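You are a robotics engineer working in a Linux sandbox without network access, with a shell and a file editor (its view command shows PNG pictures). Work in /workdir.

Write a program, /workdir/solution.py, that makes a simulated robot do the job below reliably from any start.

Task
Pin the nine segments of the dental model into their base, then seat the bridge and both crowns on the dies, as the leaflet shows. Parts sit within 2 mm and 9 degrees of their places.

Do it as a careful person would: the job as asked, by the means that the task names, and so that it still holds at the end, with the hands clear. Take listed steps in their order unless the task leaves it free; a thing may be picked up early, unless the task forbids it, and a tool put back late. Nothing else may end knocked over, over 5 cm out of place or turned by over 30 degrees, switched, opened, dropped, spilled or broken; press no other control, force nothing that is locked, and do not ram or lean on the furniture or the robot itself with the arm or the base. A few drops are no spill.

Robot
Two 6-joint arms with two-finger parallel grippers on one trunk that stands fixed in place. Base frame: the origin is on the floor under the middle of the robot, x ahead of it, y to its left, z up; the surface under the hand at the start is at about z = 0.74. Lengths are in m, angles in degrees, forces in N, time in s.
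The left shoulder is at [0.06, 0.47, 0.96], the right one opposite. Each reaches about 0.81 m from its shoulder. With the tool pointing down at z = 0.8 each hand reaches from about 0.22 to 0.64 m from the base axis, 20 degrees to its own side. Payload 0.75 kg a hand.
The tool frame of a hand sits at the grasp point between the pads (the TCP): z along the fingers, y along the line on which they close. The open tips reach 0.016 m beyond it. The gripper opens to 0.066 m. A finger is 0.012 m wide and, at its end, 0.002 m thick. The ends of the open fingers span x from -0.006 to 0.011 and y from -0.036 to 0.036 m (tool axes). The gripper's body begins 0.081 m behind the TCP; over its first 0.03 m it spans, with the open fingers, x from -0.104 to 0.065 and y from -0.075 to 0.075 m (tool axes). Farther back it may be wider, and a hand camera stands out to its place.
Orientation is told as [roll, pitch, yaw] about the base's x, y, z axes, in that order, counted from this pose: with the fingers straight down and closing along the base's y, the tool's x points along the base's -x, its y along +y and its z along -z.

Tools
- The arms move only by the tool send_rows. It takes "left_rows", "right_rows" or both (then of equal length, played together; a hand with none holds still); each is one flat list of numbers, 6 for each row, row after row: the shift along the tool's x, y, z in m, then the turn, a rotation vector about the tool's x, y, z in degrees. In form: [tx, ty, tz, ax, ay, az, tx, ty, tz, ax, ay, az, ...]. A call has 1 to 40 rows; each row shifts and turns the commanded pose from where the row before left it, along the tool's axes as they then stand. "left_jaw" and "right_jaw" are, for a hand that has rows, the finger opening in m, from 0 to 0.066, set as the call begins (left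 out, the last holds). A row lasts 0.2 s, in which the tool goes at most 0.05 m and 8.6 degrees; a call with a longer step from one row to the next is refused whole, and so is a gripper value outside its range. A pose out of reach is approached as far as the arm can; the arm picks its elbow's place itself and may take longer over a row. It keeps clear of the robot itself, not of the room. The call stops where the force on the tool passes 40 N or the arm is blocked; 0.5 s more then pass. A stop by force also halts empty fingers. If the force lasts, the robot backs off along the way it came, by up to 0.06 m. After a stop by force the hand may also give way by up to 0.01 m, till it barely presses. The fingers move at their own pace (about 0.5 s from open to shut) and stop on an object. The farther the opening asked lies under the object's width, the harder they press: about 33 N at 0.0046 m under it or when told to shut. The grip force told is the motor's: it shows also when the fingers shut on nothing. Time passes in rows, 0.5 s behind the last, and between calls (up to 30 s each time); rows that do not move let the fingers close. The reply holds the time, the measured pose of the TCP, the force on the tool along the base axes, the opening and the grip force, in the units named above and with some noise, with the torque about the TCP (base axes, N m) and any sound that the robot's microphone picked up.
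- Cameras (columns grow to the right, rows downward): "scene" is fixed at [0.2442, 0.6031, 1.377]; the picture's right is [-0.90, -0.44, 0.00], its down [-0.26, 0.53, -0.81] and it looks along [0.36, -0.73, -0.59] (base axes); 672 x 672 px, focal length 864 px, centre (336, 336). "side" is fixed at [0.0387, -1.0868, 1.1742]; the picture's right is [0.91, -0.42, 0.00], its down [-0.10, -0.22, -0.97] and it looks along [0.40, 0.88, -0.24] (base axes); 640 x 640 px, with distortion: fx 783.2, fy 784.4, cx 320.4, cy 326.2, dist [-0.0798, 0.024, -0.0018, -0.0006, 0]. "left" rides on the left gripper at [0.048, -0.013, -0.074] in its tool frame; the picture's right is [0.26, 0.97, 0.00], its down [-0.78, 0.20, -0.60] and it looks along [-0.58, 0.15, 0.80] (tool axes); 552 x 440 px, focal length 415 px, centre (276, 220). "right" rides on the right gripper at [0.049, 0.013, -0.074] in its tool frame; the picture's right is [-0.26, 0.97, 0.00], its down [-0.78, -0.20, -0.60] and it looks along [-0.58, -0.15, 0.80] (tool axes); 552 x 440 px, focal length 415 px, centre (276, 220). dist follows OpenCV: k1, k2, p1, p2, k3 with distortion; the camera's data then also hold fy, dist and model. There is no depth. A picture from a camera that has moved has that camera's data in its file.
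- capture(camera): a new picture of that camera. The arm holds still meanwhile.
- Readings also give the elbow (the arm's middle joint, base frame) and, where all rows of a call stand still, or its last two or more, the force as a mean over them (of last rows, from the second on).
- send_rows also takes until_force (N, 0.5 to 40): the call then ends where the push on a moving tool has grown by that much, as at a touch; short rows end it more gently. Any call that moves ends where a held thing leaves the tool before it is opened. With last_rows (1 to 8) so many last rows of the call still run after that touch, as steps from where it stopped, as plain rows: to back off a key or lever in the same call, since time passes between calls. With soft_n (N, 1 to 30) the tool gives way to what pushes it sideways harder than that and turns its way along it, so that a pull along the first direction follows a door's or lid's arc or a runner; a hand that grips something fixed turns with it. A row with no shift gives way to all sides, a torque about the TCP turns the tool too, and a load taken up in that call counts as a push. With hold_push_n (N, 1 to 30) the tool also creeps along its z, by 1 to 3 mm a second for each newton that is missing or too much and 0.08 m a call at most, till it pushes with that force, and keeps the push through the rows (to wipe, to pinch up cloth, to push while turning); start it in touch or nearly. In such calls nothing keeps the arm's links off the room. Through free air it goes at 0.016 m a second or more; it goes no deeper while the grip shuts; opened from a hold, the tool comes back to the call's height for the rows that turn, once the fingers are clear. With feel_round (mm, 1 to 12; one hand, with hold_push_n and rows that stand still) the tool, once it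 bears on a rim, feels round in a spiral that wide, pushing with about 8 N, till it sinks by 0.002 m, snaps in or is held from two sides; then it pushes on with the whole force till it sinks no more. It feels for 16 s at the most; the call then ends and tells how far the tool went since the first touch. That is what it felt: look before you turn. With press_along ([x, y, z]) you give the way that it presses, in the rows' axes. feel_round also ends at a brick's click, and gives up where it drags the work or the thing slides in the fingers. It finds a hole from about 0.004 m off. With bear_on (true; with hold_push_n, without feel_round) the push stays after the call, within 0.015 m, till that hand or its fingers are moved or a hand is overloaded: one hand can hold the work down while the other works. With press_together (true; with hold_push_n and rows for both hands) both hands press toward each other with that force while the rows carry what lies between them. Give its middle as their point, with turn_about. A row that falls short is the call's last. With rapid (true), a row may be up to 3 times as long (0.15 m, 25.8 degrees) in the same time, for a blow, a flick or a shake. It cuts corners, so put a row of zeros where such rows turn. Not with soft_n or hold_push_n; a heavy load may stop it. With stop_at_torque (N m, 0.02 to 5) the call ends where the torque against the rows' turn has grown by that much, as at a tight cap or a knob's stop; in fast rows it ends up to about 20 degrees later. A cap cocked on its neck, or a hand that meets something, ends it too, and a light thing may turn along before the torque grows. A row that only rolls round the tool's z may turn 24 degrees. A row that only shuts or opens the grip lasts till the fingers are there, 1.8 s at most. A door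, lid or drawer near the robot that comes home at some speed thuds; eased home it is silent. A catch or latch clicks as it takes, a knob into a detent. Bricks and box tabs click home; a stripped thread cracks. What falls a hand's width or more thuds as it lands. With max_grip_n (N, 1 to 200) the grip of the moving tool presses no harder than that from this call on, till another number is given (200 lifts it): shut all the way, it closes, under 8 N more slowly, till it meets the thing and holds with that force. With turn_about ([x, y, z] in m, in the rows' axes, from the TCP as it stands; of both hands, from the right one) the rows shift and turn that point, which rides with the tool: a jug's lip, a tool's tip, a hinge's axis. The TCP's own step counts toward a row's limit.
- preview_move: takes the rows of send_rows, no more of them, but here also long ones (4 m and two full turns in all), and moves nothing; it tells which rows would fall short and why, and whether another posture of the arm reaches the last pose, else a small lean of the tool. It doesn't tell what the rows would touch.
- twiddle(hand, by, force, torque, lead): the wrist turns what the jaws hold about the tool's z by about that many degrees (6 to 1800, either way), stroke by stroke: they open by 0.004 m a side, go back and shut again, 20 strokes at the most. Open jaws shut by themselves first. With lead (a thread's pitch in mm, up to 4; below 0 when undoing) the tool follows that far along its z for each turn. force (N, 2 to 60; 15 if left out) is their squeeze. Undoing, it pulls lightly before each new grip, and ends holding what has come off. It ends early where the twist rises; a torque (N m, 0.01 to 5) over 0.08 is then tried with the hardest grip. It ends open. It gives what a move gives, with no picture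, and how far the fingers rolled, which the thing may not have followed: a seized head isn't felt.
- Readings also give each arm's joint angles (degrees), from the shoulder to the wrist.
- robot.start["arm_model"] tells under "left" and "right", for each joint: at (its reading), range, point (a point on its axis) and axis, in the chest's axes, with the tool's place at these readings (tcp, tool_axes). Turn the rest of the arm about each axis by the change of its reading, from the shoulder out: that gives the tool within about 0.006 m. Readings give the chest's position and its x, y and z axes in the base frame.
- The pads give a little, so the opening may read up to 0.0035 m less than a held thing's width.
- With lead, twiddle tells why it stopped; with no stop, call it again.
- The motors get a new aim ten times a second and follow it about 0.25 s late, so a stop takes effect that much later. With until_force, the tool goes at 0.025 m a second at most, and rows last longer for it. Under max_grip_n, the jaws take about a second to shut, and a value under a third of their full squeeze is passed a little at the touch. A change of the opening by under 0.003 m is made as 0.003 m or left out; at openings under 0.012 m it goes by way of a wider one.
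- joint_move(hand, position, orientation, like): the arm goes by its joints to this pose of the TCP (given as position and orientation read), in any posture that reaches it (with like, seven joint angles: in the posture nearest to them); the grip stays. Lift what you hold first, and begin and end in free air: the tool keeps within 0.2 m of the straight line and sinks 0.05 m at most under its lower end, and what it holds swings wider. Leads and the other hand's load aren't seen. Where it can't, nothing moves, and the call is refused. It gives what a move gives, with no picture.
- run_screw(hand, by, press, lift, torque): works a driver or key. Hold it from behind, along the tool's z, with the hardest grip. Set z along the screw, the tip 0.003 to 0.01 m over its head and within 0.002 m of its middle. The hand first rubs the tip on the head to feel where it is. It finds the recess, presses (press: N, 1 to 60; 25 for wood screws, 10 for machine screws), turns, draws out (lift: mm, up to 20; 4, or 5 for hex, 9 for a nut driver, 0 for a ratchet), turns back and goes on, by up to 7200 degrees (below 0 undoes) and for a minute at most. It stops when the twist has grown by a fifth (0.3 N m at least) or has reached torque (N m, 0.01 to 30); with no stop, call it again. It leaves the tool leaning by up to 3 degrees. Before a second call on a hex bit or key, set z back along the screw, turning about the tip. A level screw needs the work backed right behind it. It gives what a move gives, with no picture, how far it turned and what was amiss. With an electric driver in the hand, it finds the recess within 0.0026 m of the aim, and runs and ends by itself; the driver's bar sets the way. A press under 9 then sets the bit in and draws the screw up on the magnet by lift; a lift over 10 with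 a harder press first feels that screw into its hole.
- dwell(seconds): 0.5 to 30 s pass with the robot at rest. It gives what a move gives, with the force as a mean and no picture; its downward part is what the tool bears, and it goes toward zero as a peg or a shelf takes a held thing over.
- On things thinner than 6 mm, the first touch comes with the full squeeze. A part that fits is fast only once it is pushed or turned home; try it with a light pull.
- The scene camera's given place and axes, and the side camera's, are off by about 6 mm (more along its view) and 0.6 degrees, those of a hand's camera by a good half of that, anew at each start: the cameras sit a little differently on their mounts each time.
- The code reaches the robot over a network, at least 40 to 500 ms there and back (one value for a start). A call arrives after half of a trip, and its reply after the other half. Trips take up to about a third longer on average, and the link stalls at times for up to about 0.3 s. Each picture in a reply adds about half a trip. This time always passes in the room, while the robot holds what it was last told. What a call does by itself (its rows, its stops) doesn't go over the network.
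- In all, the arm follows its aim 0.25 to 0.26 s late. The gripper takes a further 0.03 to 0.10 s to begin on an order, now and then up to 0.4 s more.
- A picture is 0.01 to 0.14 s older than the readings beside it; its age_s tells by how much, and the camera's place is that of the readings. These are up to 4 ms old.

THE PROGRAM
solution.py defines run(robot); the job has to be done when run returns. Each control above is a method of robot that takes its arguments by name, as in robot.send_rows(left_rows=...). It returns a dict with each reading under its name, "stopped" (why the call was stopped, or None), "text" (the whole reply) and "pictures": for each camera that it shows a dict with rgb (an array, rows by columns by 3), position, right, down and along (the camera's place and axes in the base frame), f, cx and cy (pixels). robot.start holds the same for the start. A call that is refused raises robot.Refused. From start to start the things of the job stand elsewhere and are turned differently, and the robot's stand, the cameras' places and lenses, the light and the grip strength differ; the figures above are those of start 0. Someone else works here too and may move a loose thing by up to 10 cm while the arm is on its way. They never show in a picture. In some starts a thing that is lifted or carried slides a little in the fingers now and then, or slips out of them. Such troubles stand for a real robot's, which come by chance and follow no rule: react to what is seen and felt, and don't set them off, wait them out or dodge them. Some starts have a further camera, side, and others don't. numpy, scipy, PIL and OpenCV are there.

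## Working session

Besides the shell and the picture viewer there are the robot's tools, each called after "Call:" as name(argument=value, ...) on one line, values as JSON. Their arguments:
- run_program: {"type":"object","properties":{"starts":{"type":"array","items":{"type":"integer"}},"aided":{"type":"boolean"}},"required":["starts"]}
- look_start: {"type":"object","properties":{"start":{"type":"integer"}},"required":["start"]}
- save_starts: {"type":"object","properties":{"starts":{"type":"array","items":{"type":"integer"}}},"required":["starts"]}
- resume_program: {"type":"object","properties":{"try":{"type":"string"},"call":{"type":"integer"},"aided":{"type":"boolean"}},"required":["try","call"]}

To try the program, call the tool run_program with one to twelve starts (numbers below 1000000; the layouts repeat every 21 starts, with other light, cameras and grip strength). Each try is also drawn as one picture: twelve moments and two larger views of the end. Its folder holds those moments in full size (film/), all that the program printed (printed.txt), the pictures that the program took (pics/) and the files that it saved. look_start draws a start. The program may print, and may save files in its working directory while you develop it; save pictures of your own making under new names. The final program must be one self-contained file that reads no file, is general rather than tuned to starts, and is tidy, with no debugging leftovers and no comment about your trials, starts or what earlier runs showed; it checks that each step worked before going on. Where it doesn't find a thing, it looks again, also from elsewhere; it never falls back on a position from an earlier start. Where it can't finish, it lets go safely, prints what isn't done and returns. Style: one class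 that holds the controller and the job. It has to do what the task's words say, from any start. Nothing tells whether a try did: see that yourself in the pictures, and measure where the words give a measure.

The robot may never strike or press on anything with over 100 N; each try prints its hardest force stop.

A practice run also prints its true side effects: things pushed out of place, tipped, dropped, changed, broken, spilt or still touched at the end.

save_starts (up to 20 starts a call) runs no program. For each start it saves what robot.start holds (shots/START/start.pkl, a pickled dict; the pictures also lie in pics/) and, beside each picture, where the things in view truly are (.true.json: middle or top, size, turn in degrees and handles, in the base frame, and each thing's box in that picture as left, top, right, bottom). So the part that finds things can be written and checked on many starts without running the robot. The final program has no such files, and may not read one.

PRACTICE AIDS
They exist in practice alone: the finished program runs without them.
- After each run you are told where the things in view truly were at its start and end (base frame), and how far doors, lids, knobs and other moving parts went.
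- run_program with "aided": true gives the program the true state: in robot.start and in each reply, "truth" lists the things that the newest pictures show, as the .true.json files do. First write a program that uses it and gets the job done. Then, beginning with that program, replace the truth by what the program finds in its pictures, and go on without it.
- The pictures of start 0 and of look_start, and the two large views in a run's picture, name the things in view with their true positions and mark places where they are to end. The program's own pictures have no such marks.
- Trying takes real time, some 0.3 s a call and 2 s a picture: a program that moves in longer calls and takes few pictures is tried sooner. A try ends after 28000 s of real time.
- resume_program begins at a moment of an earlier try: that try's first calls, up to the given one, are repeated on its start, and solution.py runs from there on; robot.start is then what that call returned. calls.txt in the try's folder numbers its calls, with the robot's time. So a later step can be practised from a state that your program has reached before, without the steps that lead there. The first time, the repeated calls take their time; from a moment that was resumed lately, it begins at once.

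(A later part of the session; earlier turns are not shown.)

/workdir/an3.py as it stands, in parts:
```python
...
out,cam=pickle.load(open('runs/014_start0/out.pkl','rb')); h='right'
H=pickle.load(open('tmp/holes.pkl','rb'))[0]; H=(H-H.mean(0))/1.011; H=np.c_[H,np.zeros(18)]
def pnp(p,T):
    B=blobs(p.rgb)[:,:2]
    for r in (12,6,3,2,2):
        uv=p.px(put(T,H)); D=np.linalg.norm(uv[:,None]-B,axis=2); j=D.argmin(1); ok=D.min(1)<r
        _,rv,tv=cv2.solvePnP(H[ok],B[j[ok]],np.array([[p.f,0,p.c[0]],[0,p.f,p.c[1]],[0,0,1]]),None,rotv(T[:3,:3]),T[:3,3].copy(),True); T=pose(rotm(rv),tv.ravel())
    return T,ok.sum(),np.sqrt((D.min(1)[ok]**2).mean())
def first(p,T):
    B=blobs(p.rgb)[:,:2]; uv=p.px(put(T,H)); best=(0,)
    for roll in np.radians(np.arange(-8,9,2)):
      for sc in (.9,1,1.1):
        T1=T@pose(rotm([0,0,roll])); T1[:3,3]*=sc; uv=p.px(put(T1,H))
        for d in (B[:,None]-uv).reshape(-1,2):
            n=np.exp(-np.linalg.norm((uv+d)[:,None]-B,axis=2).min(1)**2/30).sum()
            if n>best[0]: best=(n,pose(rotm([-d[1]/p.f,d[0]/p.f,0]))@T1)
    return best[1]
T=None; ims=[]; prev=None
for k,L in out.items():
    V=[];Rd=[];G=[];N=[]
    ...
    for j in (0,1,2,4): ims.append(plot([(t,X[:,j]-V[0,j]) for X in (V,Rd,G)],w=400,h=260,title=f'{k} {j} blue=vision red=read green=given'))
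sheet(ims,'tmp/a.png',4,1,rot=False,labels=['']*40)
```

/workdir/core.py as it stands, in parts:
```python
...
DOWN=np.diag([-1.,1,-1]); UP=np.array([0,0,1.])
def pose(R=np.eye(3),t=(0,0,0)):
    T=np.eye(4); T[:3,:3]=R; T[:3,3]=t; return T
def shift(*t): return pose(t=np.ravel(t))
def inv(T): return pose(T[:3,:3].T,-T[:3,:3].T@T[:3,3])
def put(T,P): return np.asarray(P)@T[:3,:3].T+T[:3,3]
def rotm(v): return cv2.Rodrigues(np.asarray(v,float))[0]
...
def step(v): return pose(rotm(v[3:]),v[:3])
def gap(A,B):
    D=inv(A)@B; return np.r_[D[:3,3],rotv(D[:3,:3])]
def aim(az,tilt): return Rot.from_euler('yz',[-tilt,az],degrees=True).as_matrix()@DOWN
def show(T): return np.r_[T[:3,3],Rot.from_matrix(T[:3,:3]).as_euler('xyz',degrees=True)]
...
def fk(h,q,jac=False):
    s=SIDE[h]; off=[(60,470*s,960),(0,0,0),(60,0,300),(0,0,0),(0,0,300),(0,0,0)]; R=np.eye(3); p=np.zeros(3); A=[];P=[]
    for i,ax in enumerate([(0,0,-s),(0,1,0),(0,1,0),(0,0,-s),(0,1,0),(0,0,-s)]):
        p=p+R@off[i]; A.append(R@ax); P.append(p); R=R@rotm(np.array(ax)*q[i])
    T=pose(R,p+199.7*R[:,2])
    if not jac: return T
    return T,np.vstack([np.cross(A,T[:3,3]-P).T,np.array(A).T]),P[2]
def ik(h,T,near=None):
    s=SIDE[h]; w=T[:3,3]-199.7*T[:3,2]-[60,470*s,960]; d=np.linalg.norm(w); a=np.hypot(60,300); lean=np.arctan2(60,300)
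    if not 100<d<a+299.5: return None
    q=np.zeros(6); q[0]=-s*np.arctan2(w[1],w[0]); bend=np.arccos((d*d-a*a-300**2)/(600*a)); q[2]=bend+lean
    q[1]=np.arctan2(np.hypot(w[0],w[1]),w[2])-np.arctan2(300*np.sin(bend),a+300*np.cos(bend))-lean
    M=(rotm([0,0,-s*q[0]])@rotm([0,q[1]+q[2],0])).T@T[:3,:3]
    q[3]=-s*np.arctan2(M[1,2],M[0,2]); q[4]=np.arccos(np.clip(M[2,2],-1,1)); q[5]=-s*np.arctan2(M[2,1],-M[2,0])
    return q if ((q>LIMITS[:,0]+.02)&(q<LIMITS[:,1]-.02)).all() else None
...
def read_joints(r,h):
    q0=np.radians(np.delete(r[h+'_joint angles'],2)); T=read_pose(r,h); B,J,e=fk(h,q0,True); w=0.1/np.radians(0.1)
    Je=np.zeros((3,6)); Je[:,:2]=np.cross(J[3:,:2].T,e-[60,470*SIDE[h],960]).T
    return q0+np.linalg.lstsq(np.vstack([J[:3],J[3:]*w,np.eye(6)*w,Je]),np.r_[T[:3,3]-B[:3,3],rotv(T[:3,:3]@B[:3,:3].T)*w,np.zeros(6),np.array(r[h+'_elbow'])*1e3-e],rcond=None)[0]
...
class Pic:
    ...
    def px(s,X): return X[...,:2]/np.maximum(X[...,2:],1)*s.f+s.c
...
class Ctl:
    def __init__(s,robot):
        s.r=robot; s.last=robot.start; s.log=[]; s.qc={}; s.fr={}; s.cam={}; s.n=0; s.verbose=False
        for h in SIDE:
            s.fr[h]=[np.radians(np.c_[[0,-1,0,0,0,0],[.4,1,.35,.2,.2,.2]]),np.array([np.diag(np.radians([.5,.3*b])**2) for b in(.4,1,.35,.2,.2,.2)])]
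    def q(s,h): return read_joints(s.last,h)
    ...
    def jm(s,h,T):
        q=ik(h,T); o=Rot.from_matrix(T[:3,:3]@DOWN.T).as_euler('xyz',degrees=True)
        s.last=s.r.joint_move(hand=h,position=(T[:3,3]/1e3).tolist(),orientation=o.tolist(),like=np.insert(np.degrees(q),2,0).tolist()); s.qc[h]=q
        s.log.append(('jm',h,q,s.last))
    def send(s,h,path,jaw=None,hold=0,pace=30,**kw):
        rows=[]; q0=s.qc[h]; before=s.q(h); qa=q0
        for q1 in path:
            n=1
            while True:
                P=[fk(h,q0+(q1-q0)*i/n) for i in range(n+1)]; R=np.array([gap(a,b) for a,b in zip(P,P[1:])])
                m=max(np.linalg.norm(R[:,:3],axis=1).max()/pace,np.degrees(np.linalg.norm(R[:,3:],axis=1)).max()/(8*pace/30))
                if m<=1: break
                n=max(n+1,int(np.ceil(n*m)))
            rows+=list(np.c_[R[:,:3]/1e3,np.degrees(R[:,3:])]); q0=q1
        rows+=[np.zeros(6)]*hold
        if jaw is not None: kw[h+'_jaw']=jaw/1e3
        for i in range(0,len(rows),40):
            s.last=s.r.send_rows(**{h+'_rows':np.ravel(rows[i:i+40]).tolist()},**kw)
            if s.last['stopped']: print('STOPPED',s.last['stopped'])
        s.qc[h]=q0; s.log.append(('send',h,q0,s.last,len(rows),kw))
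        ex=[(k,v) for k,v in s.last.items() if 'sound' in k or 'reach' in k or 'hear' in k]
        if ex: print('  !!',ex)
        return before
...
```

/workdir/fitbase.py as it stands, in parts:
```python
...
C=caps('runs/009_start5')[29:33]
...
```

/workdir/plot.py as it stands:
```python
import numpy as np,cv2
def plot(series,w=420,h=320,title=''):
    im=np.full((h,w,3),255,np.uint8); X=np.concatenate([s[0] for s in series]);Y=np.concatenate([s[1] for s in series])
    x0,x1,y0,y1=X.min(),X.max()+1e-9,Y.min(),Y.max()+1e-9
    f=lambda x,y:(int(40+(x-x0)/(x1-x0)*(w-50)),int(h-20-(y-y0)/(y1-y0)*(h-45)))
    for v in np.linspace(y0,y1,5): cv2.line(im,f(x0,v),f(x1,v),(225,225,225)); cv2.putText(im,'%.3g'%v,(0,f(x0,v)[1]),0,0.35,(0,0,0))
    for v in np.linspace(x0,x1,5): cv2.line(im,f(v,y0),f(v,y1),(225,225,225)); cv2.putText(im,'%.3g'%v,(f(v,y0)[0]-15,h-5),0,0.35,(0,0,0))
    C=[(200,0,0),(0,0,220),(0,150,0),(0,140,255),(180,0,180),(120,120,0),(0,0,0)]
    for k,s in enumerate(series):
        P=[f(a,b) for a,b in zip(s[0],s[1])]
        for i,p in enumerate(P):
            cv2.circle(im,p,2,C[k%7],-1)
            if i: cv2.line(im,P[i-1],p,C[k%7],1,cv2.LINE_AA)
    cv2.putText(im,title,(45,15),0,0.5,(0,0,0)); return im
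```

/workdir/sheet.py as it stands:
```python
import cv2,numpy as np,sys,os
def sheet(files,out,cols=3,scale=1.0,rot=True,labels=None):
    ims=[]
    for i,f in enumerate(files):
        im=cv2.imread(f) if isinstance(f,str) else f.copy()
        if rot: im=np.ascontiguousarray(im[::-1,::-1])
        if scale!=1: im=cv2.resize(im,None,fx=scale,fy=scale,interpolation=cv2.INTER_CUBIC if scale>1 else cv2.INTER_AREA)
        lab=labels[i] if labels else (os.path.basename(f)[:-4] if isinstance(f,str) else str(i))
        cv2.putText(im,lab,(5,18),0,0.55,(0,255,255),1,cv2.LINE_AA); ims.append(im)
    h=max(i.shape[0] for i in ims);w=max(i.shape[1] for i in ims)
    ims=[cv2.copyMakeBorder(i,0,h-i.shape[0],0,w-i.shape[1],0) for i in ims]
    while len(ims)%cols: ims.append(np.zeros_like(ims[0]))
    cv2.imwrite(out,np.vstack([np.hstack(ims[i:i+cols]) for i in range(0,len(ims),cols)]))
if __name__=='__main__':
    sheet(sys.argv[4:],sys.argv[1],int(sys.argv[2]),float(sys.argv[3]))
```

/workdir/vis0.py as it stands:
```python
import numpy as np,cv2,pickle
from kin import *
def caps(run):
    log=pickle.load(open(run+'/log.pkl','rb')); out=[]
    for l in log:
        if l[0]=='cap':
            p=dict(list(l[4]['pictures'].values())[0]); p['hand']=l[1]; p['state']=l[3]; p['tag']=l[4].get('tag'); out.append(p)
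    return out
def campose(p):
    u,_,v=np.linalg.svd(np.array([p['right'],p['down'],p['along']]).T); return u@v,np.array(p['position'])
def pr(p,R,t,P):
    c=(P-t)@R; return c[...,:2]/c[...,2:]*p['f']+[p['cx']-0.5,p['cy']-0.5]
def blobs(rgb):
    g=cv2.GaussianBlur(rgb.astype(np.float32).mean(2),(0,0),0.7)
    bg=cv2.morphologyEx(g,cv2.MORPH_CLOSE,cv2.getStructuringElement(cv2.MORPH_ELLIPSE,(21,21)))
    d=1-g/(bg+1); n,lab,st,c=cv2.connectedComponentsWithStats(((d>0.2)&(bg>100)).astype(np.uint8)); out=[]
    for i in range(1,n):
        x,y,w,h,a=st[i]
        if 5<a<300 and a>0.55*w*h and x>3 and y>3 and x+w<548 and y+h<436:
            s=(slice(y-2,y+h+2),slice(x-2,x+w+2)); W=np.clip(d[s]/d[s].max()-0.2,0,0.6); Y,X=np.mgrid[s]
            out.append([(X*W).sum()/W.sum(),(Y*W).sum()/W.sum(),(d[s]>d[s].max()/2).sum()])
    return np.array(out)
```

```bash
cd /workdir; python an3.py
```

```text
down (np.int64(9), np.float64(1.14)) (np.int64(10), np.float64(1.36)) 
 dV [-0.07  0.04 -1.06 -0.06 -0.07  0.01] [0.5  0.28 1.14 0.23 0.74 0.43] 
 dR [ 0.05 -0.05 -0.93  0.01 -0.   -0.  ] [0.27 0.23 0.6  0.09 0.11 0.05] 
 d(V-R) [0.49 0.16 1.06 0.25 0.79 0.43] d(G-R) [0.22 0.14 0.29 0.09 0.06 0.05]
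dwell (np.int64(11), np.float64(1.47)) (np.int64(9), np.float64(1.26)) 
 dV [-0.3  -0.14 -0.31 -0.02  0.2  -0.1 ] [0.24 0.11 0.5  0.06 0.25 0.2 ] 
 dR [-0.11 -0.2  -0.55 -0.03  0.08  0.01] [0.08 0.19 0.22 0.06 0.05 0.03] 
 d(V-R) [0.29 0.23 0.47 0.1  0.23 0.19] d(G-R) [0.07 0.19 0.29 0.05 0.05 0.04]
side (np.int64(9), np.float64(1.25)) (np.int64(8), np.float64(1.17)) 
 dV [-0.26  0.28 -0.42 -0.01 -0.19  0.06] [1.27 0.54 2.63 0.76 1.49 0.84] 
 dR [-0.36  0.26 -0.11 -0.    0.02  0.  ] [0.33 0.31 0.08 0.11 0.03 0.05] 
 d(V-R) [1.2  0.35 2.6  0.78 1.5  0.83] d(G-R) [0.18 0.15 0.08 0.11 0.04 0.05]
fwd (np.int64(11), np.float64(1.27)) (np.int64(11), np.float64(1.17)) 
 dV [-0.64 -0.44  0.06 -0.02 -0.01  0.03] [0.38 0.29 0.46 0.05 0.04 0.06] 
 dR [-0.56 -0.42  0.07  0.01 -0.    0.  ] [0.27 0.3  0.39 0.12 0.07 0.07] 
 d(V-R) [0.21 0.17 0.18 0.14 0.05 0.1 ] d(G-R) [0.16 0.17 0.19 0.12 0.07 0.07]
```

```bash
cd /workdir; cat > t.py <<'E'
exec(open('an3.py').read().split('T=None; ims')[0])
r,p=out['down'][0]; p=Pic(p); C=fk(h,read_joints(r,h))@cam[h]
T=first(p,inv(C)@shift(535,-20,785)); T,n,e=pnp(p,T); print(show(C@T))
im=cv2.resize(p.rgb[...,::-1],None,fx=2,fy=2,interpolation=cv2.INTER_CUBIC)
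for u in p.px(put(T,H)): cv2.circle(im,tuple((u*2+.5).astype(int)),2,(0,0,255),-1)
for u in blobs(p.rgb)[:,:2]: cv2.circle(im,tuple((u*2+.5).astype(int)),12,(0,255,0),1)
cv2.imwrite('tmp/a.png',im[::-1,::-1])
E
python t.py; python fitbase.py | head -8
```

```text
[542.81 -26.81 778.04  -0.05  -5.35  -8.28]
0.3908251489622972 0.7809192077793797
[[-4.49 -2.66 -6.23  2.52  2.95  1.5 ]
 [ 2.38  1.67  5.    3.2   1.69  1.79]
 [ 3.3  -4.94 -1.06  2.58  1.99  0.54]
 [-1.19  5.93  2.28  3.72  2.25  1.54]]
[[507.67  -8.     2.8 ]
 [514.87 -32.54   1.93]
 [510.41   0.68   2.7 ]
```

View /workdir/tmp/a.png

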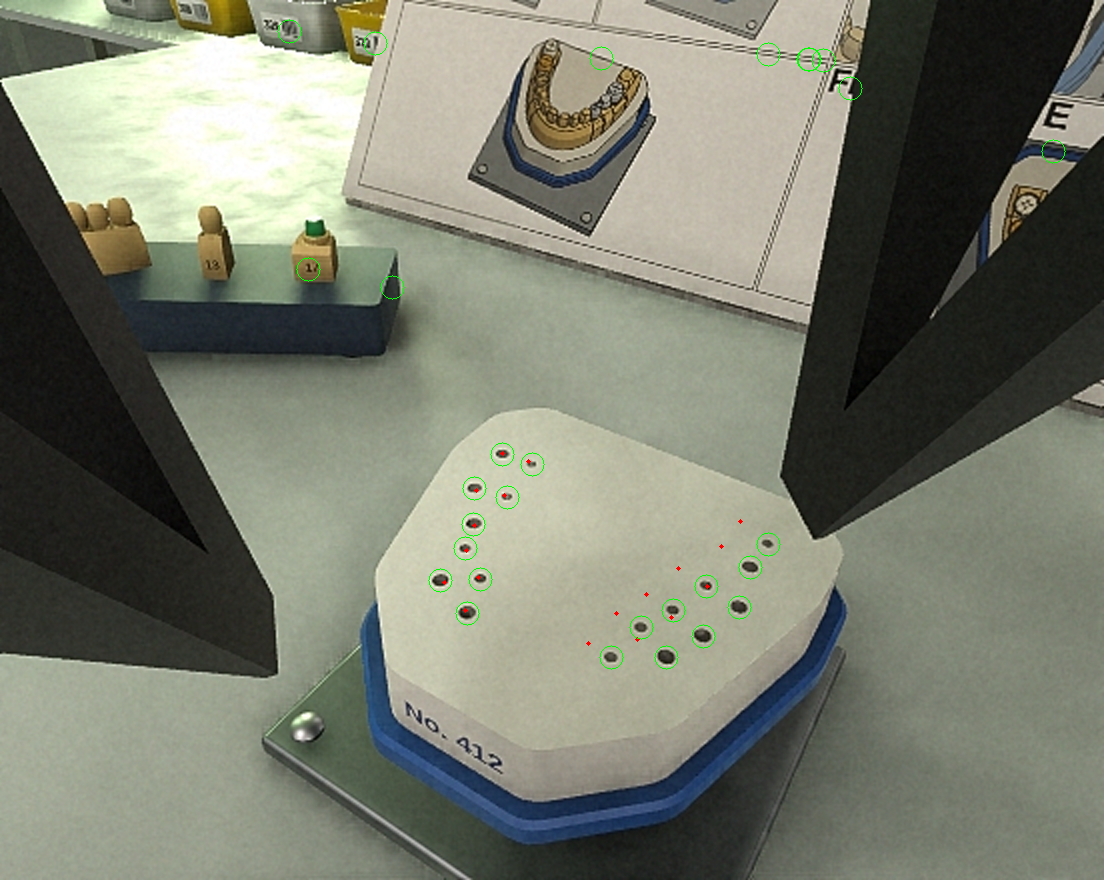

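```bash
cd /workdir; python - <<'E'
s=open('an3.py').read()
a=s.index('def first'); b=s.index('T=None; ims')
s=s[:a]+'''def first(p,T):
    rs=np.random.RandomState(0); best=(0,)
    B=blobs(p.rgb)[:,:2]; B=B[B[:,1]<240]
    for i in range(400):
        T1=T@step(rs.randn(6)*[5,5,5,.08,.08,.06]); d=np.median(B,0)-np.median(p.px(put(T1,H)),0)+rs.randn(2)*8; T1=pose(rotm([-d[1]/p.f,d[0]/p.f,0]))@T1
        try: T1,n,e=pnp(p,T1,B)
        except cv2.error: continue
        if n-e>best[0]: best=(n-e,T1)
        if n>=17: break
    return best[1]
'''+s[b:]
s=s.replace("def pnp(p,T):\n    B=blobs(p.rgb)[:,:2]","def pnp(p,T,B=None):\n    if B is None: B=blobs(p.rgb)[:,:2]")
open('an3.py','w').write(s)
E
python an3.py
```

```text
down (np.int64(18), np.float64(0.08)) (np.int64(18), np.float64(0.09)) 
 dV [-0.03  0.03 -0.89  0.01  0.    0.01] [0.27 0.22 0.54 0.05 0.13 0.02] 
 dR [ 0.05 -0.05 -0.93  0.01 -0.   -0.  ] [0.27 0.23 0.6  0.09 0.11 0.05] 
 d(V-R) [0.15 0.12 0.25 0.11 0.08 0.05] d(G-R) [0.22 0.14 0.29 0.09 0.06 0.05]
dwell (np.int64(18), np.float64(0.09)) (np.int64(18), np.float64(0.11)) 
 dV [-0.16 -0.16 -0.49 -0.01  0.06 -0.  ] [0.1  0.06 0.12 0.05 0.04 0.04] 
 dR [-0.11 -0.2  -0.55 -0.03  0.08  0.01] [0.08 0.19 0.22 0.06 0.05 0.03] 
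 d(V-R) [0.15 0.18 0.2  0.09 0.05 0.04] d(G-R) [0.07 0.19 0.29 0.05 0.05 0.04]
side (np.int64(16), np.float64(0.09)) (np.int64(14), np.float64(0.1)) 
 dV [-0.35  0.27 -0.07 -0.01  0.02 -0.  ] [0.33 0.31 0.11 0.09 0.06 0.07] 
 dR [-0.36  0.26 -0.11 -0.    0.02  0.  ] [0.33 0.31 0.08 0.11 0.03 0.05] 
 d(V-R) [0.1  0.13 0.08 0.13 0.06 0.07] d(G-R) [0.18 0.15 0.08 0.11 0.04 0.05]
fwd (np.int64(15), np.float64(0.08)) (np.int64(17), np.float64(0.21)) 
 dV [-0.59 -0.4   0.13  0.01  0.01  0.01] [0.43 0.3  0.48 0.05 0.09 0.08] 
 dR [-0.56 -0.42  0.07  0.01 -0.    0.  ] [0.27 0.3  0.39 0.12 0.07 0.07] 
 d(V-R) [0.27 0.18 0.23 0.14 0.09 0.1 ] d(G-R) [0.16 0.17 0.19 0.12 0.07 0.07]
```

View /workdir/tmp/a.png

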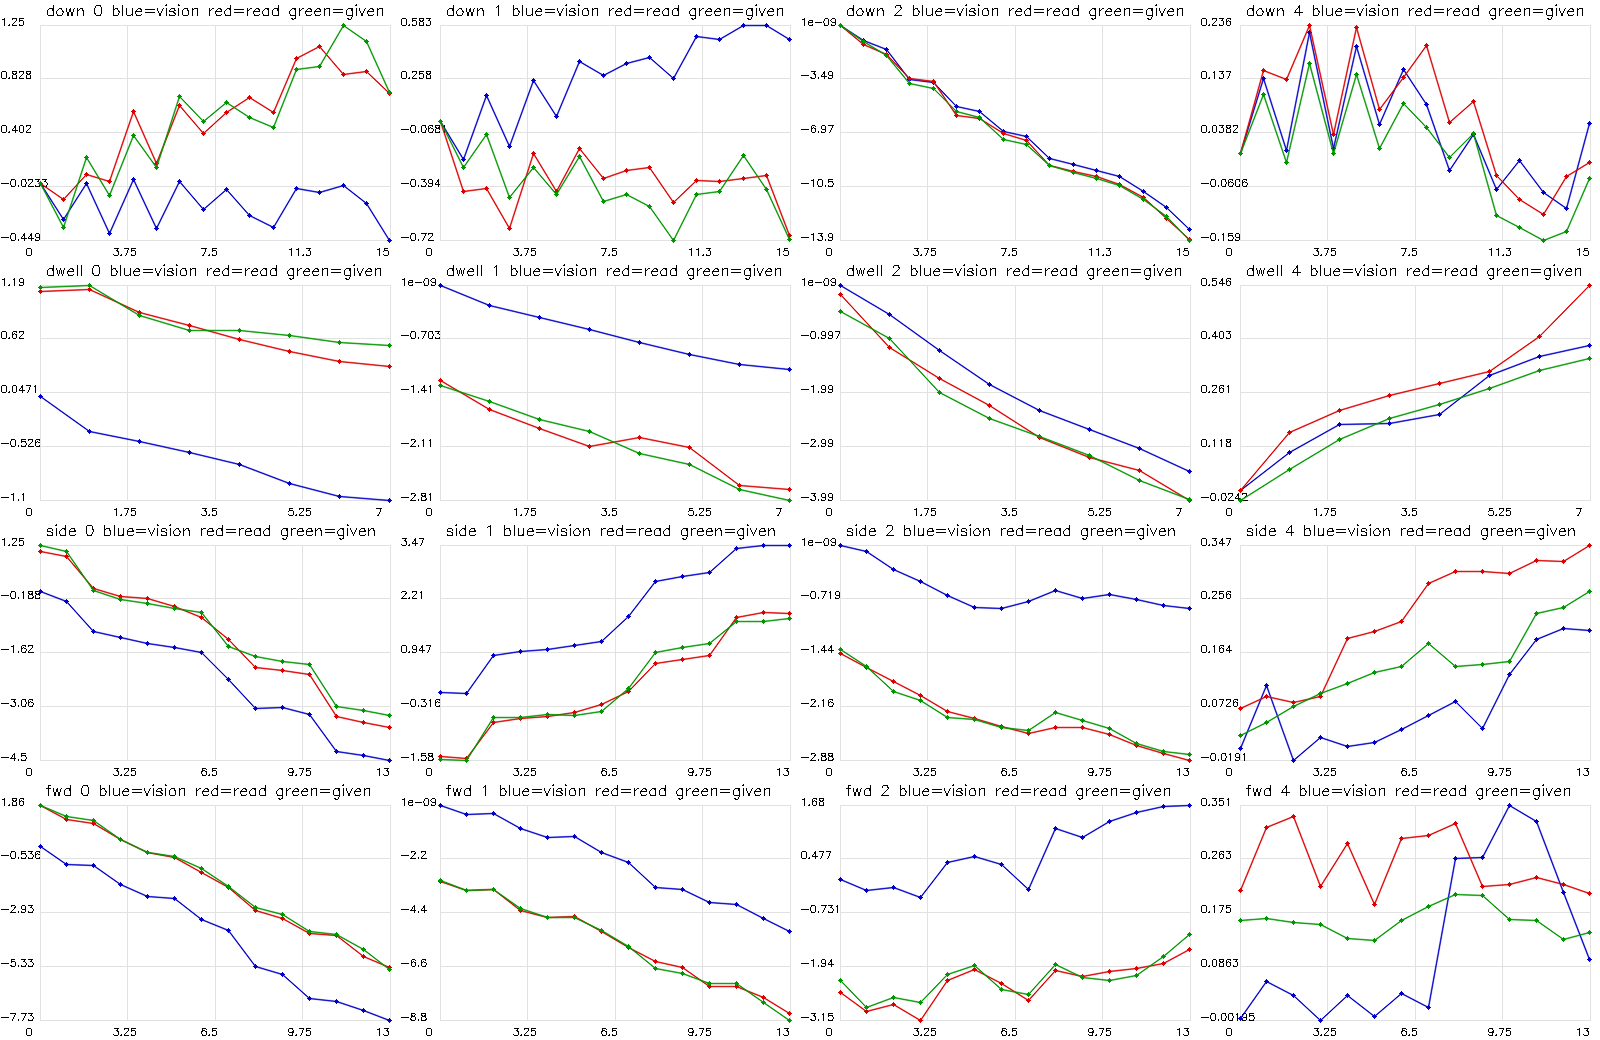

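```bash
cd /workdir
python - <<'E'
s=open('core.py').read()
s=s.replace("""            rows+=list(np.c_[R[:,:3]/1e3,np.degrees(R[:,3:])]); q0=q1
""","""            for B in P[1:]:
                v=gap(s.cmd[h],B); v=np.r_[v[:3].round(1),np.degrees(v[3:]).round(2)]; s.cmd[h]=s.cmd[h]@step(np.r_[v[:3],np.radians(v[3:])]); rows.append(v*[1e-3,1e-3,1e-3,1,1,1])
            q0=q1
""")
s=s.replace("""q=ik(h,T); o=Rot.from_matrix(T[:3,:3]@DOWN.T).as_euler('xyz',degrees=True)""","""o=Rot.from_matrix(T[:3,:3]@DOWN.T).as_euler('xyz',degrees=True).round(1); T=s.cmd[h]=pose(Rot.from_euler('xyz',o,degrees=True).as_matrix()@DOWN,T[:3,3].round(1)); q=ik(h,T)""")
s=s.replace("s.qc={};","s.qc={}; s.cmd={};")
open('core.py','w').write(s)
E
cat > solution.py <<'E'
import sys; sys.path.insert(0,'/workdir')
from core import *
def run(robot):
    c=Ctl(robot); out={}; rs=np.random.RandomState(1)
    c.jm('left',pose(aim(0,0),[300,250,950]))
    for h,T0,name in (('right',pose(aim(45,33),[520,-30,870]),'base'),('right',pose(aim(110,33),[420,-200,860]),'stand'),('left',pose(aim(-45,33),[520,0,870]),'lbase')):
        c.jm(h,T0); q0=c.qc[h].copy(); L=out[name]=[]
        def rec(): L.append((c.last['t'],c.qc[h].copy(),c.q(h),c.last[h+'_wrist_force']))
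        rec()
        for sg in (1,-1):
            c.send(h,[q0+sg*np.radians([1.5,1.5,-1.5,1.5,1.5,1.5])]); rec()
            for t in (.5,1,2,3,4,6,8,12,20): c.last=robot.dwell(seconds=t); rec()
        for i in range(14):
            c.send(h,[c.qc[h]+np.radians([.4,1,.4,.25,.25,.25])*rs.uniform(-1.6,1.6,6)]); rec()
            c.last=robot.dwell(seconds=4); rec()
    pickle.dump(out,open('out.pkl','wb'))
E
```

```text
(no output)
```

Call:
run_program(starts=[0,2,5], aided=true)

```text
start 0: the program ran to its end; ended at 611 s after 148 calls; force stops 0; side effects: none; picture: runs/015_start0/film.png
truly, at the start (base frame, m): front teeth segment middle [0.59, 0.203, 0.768], turned -57.0 degrees; canine segment middle [0.613, 0.162, 0.768], turned -57.0 degrees; premolar segment middle [0.5, -0.177, 0.768], turned -85.0 degrees; blue die middle [0.51, -0.286, 0.767], turned -85.0 degrees; green die middle [0.632, 0.133, 0.767], turned -57.0 degrees; purple die middle [0.503, -0.212, 0.767], turned -85.0 degrees; bare ridge segment middle [0.513, -0.319, 0.763], turned -85.0 degrees; red die middle [0.561, 0.242, 0.767], turned -57.0 degrees; back molar segment middle [0.507, -0.248, 0.767], turned -85.0 degrees; gold crown middle [0.598, -0.21, 0.75], turned -87.0 degrees; white crown middle [0.603, -0.3, 0.75], turned -87.0 degrees; silver bridge middle [0.601, -0.255, 0.75], turned 3.0 degrees; die stand middle [0.507, -0.248, 0.751], turned -85.0 degrees; die stand middle [0.596, 0.187, 0.751], turned -57.0 degrees; mixing tile middle [0.6, -0.255, 0.743], turned -87.0 degrees
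truly, at the end (base frame, m): front teeth segment middle [0.59, 0.203, 0.768], turned -57.0 degrees; canine segment middle [0.613, 0.162, 0.768], turned -57.0 degrees; premolar segment middle [0.5, -0.177, 0.768], turned -85.0 degrees; blue die middle [0.51, -0.286, 0.767], turned -85.0 degrees; green die middle [0.632, 0.133, 0.767], turned -57.0 degrees; purple die middle [0.503, -0.212, 0.767], turned -85.0 degrees; bare ridge segment middle [0.513, -0.319, 0.763], turned -85.0 degrees; red die middle [0.561, 0.242, 0.767], turned -57.0 degrees; back molar segment middle [0.507, -0.248, 0.767], turned -85.0 degrees; gold crown middle [0.598, -0.21, 0.75], turned -87.0 degrees; white crown middle [0.603, -0.3, 0.75], turned -87.0 degrees; silver bridge middle [0.601, -0.255, 0.75], turned 3.0 degrees; die stand middle [0.507, -0.248, 0.751], turned -85.0 degrees; die stand middle [0.596, 0.187, 0.751], turned -57.0 degrees; mixing tile middle [0.6, -0.255, 0.743], turned -87.0 degrees; leaflet middle [0.827, 0.007, 0.873], turned -89.0 degrees

start 2: the program ran to its end; ended at 606 s after 148 calls; force stops 0; side effects: dm stand0 is still touched; picture: runs/015_start2/film.png
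truly, at the start (base frame, m): front teeth segment middle [0.546, 0.183, 0.768], turned -96.0 degrees; canine segment middle [0.538, 0.137, 0.768], turned -96.0 degrees; premolar segment middle [0.444, -0.173, 0.768], turned -86.0 degrees; blue die middle [0.452, -0.282, 0.767], turned -86.0 degrees; green die middle [0.534, 0.103, 0.767], turned -96.0 degrees; purple die middle [0.446, -0.209, 0.767], turned -86.0 degrees; bare ridge segment middle [0.454, -0.316, 0.763], turned -86.0 degrees; red die middle [0.548, 0.232, 0.767], turned -96.0 degrees; back molar segment middle [0.449, -0.245, 0.767], turned -86.0 degrees; gold crown middle [0.544, -0.187, 0.75], turned -98.0 degrees; white crown middle [0.533, -0.276, 0.75], turned -98.0 degrees; silver bridge middle [0.539, -0.232, 0.75], turned -8.0 degrees; die stand middle [0.541, 0.167, 0.751], turned -96.0 degrees; die stand middle [0.449, -0.244, 0.751], turned -86.0 degrees; mixing tile middle [0.539, -0.232, 0.743], turned -98.0 degrees; leaflet middle [0.71, 0.125, 0.873], turned -91.0 degrees
truly, at the end (base frame, m): front teeth segment middle [0.546, 0.183, 0.768], turned -96.0 degrees; canine segment middle [0.538, 0.137, 0.768], turned -96.0 degrees; premolar segment middle [0.444, -0.173, 0.768], turned -86.0 degrees; blue die middle [0.452, -0.282, 0.767], turned -86.0 degrees; green die middle [0.534, 0.103, 0.767], turned -96.0 degrees; purple die middle [0.446, -0.209, 0.767], turned -86.0 degrees; bare ridge segment middle [0.454, -0.316, 0.763], turned -86.0 degrees; red die middle [0.548, 0.232, 0.767], turned -96.0 degrees; back molar segment middle [0.449, -0.245, 0.767], turned -86.0 degrees; gold crown middle [0.544, -0.187, 0.75], turned -98.0 degrees; white crown middle [0.533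, -0.276, 0.75], turned -98.0 degrees; silver bridge middle [0.539, -0.232, 0.75], turned -8.0 degrees; die stand middle [0.449, -0.244, 0.751], turned -86.0 degrees; die stand middle [0.541, 0.167, 0.751], turned -96.0 degrees; mixing tile middle [0.539, -0.232, 0.743], turned -98.0 degrees; leaflet middle [0.71, 0.125, 0.873], turned -91.0 degrees

start 5: the program ran to its end; ended at 639 s after 148 calls; force stops 0; side effects: none; picture: runs/015_start5/film.png
truly, at the start (base frame, m): front teeth segment middle [0.399, 0.18, 0.768], turned -53.0 degrees; canine segment middle [0.425, 0.142, 0.768], turned -53.0 degrees; premolar segment middle [0.378, -0.136, 0.768], turned -81.0 degrees; blue die middle [0.396, -0.244, 0.767], turned -81.0 degrees; green die middle [0.445, 0.114, 0.767], turned -53.0 degrees; purple die middle [0.384, -0.171, 0.767], turned -81.0 degrees; bare ridge segment middle [0.401, -0.277, 0.763], turned -81.0 degrees; red die middle [0.367, 0.217, 0.767], turned -53.0 degrees; back molar segment middle [0.39, -0.207, 0.767], turned -81.0 degrees; gold crown middle [0.533, -0.115, 0.75], turned -124.0 degrees; white crown middle [0.483, -0.19, 0.75], turned -124.0 degrees; silver bridge middle [0.508, -0.153, 0.75], turned -34.0 degrees; die stand middle [0.406, 0.166, 0.751], turned -53.0 degrees; die stand middle [0.39, -0.207, 0.751], turned -81.0 degrees; mixing tile middle [0.508, -0.153, 0.743], turned -124.0 degrees
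truly, at the end (base frame, m): front teeth segment middle [0.399, 0.18, 0.768], turned -53.0 degrees; canine segment middle [0.425, 0.142, 0.768], turned -53.0 degrees; premolar segment middle [0.378, -0.136, 0.768], turned -81.0 degrees; blue die middle [0.396, -0.244, 0.767], turned -81.0 degrees; green die middle [0.445, 0.114, 0.767], turned -53.0 degrees; purple die middle [0.384, -0.171, 0.767], turned -81.0 degrees; bare ridge segment middle [0.401, -0.277, 0.763], turned -81.0 degrees; red die middle [0.367, 0.217, 0.767], turned -53.0 degrees; back molar segment middle [0.39, -0.207, 0.767], turned -81.0 degrees; gold crown middle [0.533, -0.115, 0.75], turned -124.0 degrees; white crown middle [0.483, -0.19, 0.75], turned -124.0 degrees; silver bridge middle [0.508, -0.153, 0.75], turned -34.0 degrees; die stand middle [0.39, -0.207, 0.751], turned -81.0 degrees; mixing tile middle [0.508, -0.153, 0.743], turned -124.0 degrees; die stand middle [0.406, 0.166, 0.751], turned -53.0 degrees; leaflet middle [0.774, -0.03, 0.873], turned -82.0 degrees
```

```bash
cd /workdir; ls -la --time-style=full-iso runs/01[567]*/out.pkl
```

```text
-rw-r--r-- 1 agent agent 29410 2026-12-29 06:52:25.235945275 +0000 runs/015_start0/out.pkl
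-rw-r--r-- 1 agent agent 29410 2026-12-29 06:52:26.007945240 +0000 runs/015_start2/out.pkl
-rw-r--r-- 1 agent agent 29410 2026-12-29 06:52:35.607944809 +0000 runs/015_start5/out.pkl
```

View /workdir/runs/015_start2/film.png

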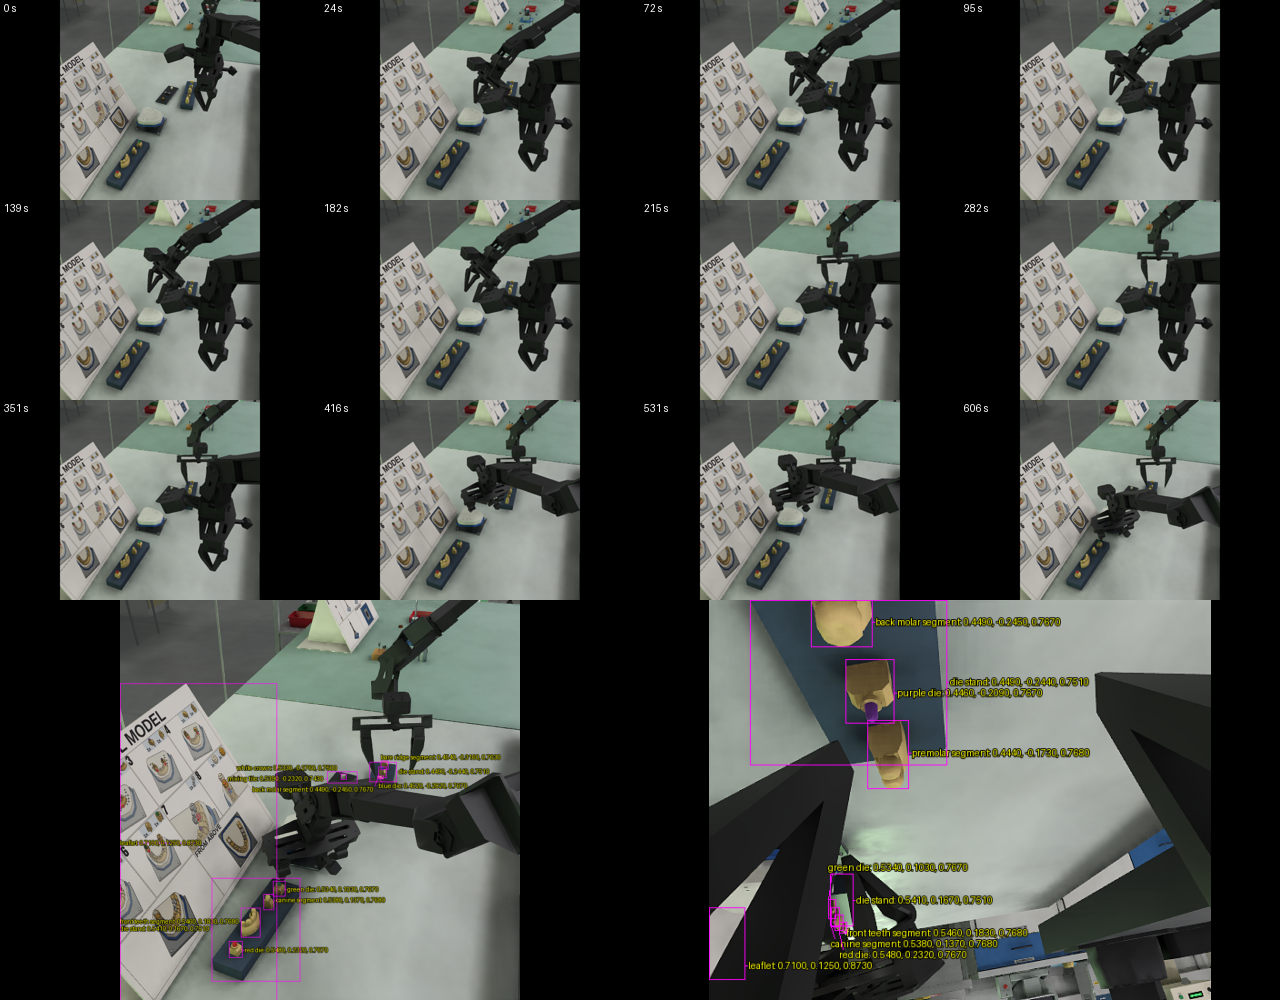

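```bash
cd /workdir; cat > an4.py <<'E'
from core import *
from plot import plot
from sheet import sheet
from scipy.optimize import least_squares
ims=[]
for s in (0,2,5):
  out=pickle.load(open(f'runs/015_start{s}/out.pkl','rb'))
  for k,L in out.items():
    t=np.array([l[0] for l in L]); qc=np.degrees([l[1] for l in L]); q=np.degrees([l[2] for l in L]); e=qc-q
    if k=='base' or s==0: ims.append(plot([(t[:21]-t[0],e[:21,j]) for j in range(3)],w=400,h=260,title=f'{s} {k} 0-2')); ims.append(plot([(t[:21]-t[0],e[:21,j]) for j in range(3,6)],w=400,h=260,title=f'{s} {k} 3-5'))
    R=[]
    for j in range(6):
        def res(x): return np.r_[e[2:11,j]-x[0]-x[1]*np.exp(-(t[2:11]-t[1])/x[3]),e[12:21,j]-x[0]+x[2]*np.exp(-(t[12:21]-t[11])/x[3])]
        r=least_squares(res,[0,.3,.3,20],bounds=([-5,-5,-5,1],[5,5,5,300])); R.append(np.r_[r.x[0],abs(r.x[1]+r.x[2])/2,r.x[3],r.fun.std()])
    R=np.array(R).T; print(s,k,'c',R[0],'b',R[1],'tau',R[2].round(0),'res',R[3])
sheet(ims,'tmp/a.png',4,1,rot=False,labels=['']*40)
E
python an4.py
```

```text
0 base c [ 0.06 -1.17 -0.57 -0.26 -0.    0.4 ] b [0.09 0.87 0.47 0.11 0.19 0.24] tau [ 20.  39.  24.  28. 110.  91.] res [0.02 0.04 0.07 0.09 0.06 0.04]
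0 stand c [-0.01 -0.82 -0.34  0.59  0.72 -0.08] b [0.3  0.63 0.52 0.09 0.15 0.32] tau [ 40.  36.  11.  89. 300. 112.] res [0.04 0.04 0.06 0.07 0.09 0.04]
0 lbase c [ 0.1  -1.48  0.02 -0.28 -0.42  0.24] b [0.04 0.94 0.52 0.3  0.1  0.22] tau [123.  44.  21.  71.   5.  55.] res [0.03 0.03 0.07 0.12 0.08 0.06]
2 base c [-0.06 -1.24 -0.5  -0.03  0.02  0.11] b [0.08 0.9  0.28 0.28 0.13 0.16] tau [23. 48. 14. 62.  5. 60.] res [0.02 0.03 0.07 0.07 0.1  0.05]
2 stand c [-0.13 -0.96 -0.2   0.56  0.34 -0.19] b [0.36 0.64 0.39 0.25 0.09 0.24] tau [ 28.  42.  17. 300. 300.  32.] res [0.03 0.03 0.05 0.08 0.06 0.04]
2 lbase c [-0.2  -1.53  0.8   0.09 -0.76 -0.36] b [0.1  0.81 0.12 0.37 0.18 0.01] tau [300.  26. 300. 102. 300.   5.] res [0.03 0.04 0.21 0.11 0.1  0.09]
5 base c [-0.12 -1.37  0.03  0.03 -0.63 -0.04] b [0.24 1.09 0.71 0.23 0.21 0.67] tau [114.  69.  79. 300. 300. 163.] res [0.02 0.03 0.08 0.08 0.08 0.04]
5 stand c [ 0.11 -0.91 -0.42  0.26  0.03  0.2 ] b [0.23 0.77 0.44 0.25 0.07 0.17] tau [ 30.  57.  16.  87. 300.  29.] res [0.04 0.04 0.06 0.07 0.08 0.04]
5 lbase c [-0.07 -1.5  -0.05  0.05 -0.37  0.08] b [0.05 1.   0.75 0.32 0.47 0.19] tau [300.  39.  24. 103.  58. 300.] res [0.03 0.04 0.08 0.08 0.09 0.06]
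```

View /workdir/tmp/a.png

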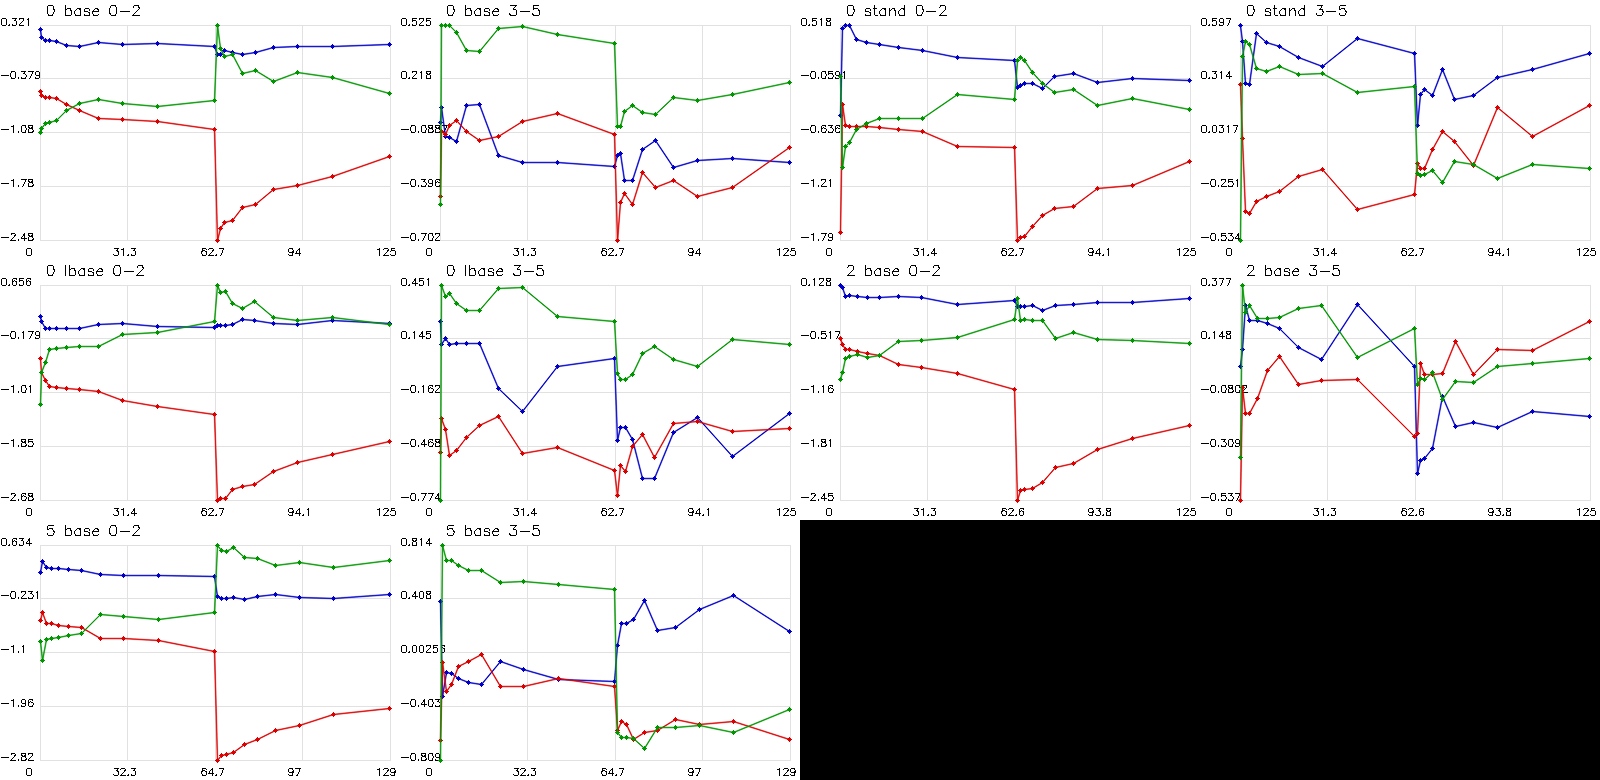

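```bash
cd /workdir; cat > solution.py <<'E'
import sys; sys.path.insert(0,'/workdir')
from core import *
def run(robot):
    c=Ctl(robot); out={}; h='right'
    c.jm('left',pose(aim(0,0),[300,250,950]))
    c.jm(h,pose(aim(45,33),[500,-50,900]))
    for j in range(5):
      for sg in (1,-1):
        L=out[f'{j} {sg}']=[]; d=np.radians(np.eye(6)[j])*sg
        c.send(h,[c.qc[h]+d*(2.2 if j==1 else 1.0)],pace=3)
        for i in range(16):
            c.send(h,[c.qc[h]+d*0.025]); L.append((c.last['t'],ik(h,c.cmd[h]),c.q(h),c.T(h)))
    pickle.dump(out,open('out.pkl','wb'))
E
cat > an5.py <<'E'
from core import *
from plot import plot
from sheet import sheet
import glob
out=pickle.load(open(sorted(glob.glob('runs/*/out.pkl'))[-1],'rb')); ims=[]; U=2*np.pi/4096
for k,L in out.items():
    j=int(k[0]); qc=np.array([l[1][j] for l in L])/U; J=fk('right',L[0][2],True)[1][:3,j]; d=np.array([(l[3]-L[0][3])[:3,3]@J/(J@J) for l in L])/U
    ims.append(plot([(qc-np.floor(qc.min()),d)],w=400,h=260,title=k+' counts'))
sheet(ims,'tmp/a.png',4,1,rot=False,labels=['']*40)
E
```

```text
(no output)
```

Call:
run_program(starts=[0], aided=true)

```text
start 0: the program ran to its end; ended at 144 s after 172 calls; force stops 0; side effects: none; picture: runs/016_start0/film.png
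truly, at the start (base frame, m): front teeth segment middle [0.59, 0.203, 0.768], turned -57.0 degrees; canine segment middle [0.613, 0.162, 0.768], turned -57.0 degrees; premolar segment middle [0.5, -0.177, 0.768], turned -85.0 degrees; blue die middle [0.51, -0.286, 0.767], turned -85.0 degrees; green die middle [0.632, 0.133, 0.767], turned -57.0 degrees; purple die middle [0.503, -0.212, 0.767], turned -85.0 degrees; bare ridge segment middle [0.513, -0.319, 0.763], turned -85.0 degrees; red die middle [0.561, 0.242, 0.767], turned -57.0 degrees; back molar segment middle [0.507, -0.248, 0.767], turned -85.0 degrees; gold crown middle [0.598, -0.21, 0.75], turned -87.0 degrees; white crown middle [0.603, -0.3, 0.75], turned -87.0 degrees; silver bridge middle [0.601, -0.255, 0.75], turned 3.0 degrees; die stand middle [0.507, -0.248, 0.751], turned -85.0 degrees; die stand middle [0.596, 0.187, 0.751], turned -57.0 degrees; mixing tile middle [0.6, -0.255, 0.743], turned -87.0 degrees
truly, at the end (base frame, m): front teeth segment middle [0.59, 0.203, 0.768], turned -57.0 degrees; canine segment middle [0.613, 0.162, 0.768], turned -57.0 degrees; premolar segment middle [0.5, -0.177, 0.768], turned -85.0 degrees; blue die middle [0.51, -0.286, 0.767], turned -85.0 degrees; green die middle [0.632, 0.133, 0.767], turned -57.0 degrees; purple die middle [0.503, -0.212, 0.767], turned -85.0 degrees; bare ridge segment middle [0.513, -0.319, 0.763], turned -85.0 degrees; red die middle [0.561, 0.242, 0.767], turned -57.0 degrees; back molar segment middle [0.507, -0.248, 0.767], turned -85.0 degrees; gold crown middle [0.598, -0.21, 0.75], turned -87.0 degrees; white crown middle [0.603, -0.3, 0.75], turned -87.0 degrees; silver bridge middle [0.601, -0.255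, 0.75], turned 3.0 degrees; die stand middle [0.507, -0.248, 0.751], turned -85.0 degrees; mixing tile middle [0.6, -0.255, 0.743], turned -87.0 degrees; die stand middle [0.596, 0.187, 0.751], turned -57.0 degrees; leaflet middle [0.827, 0.007, 0.873], turned -89.0 degrees
```

```bash
cd /workdir; python an5.py
```

```text
(no output)
```

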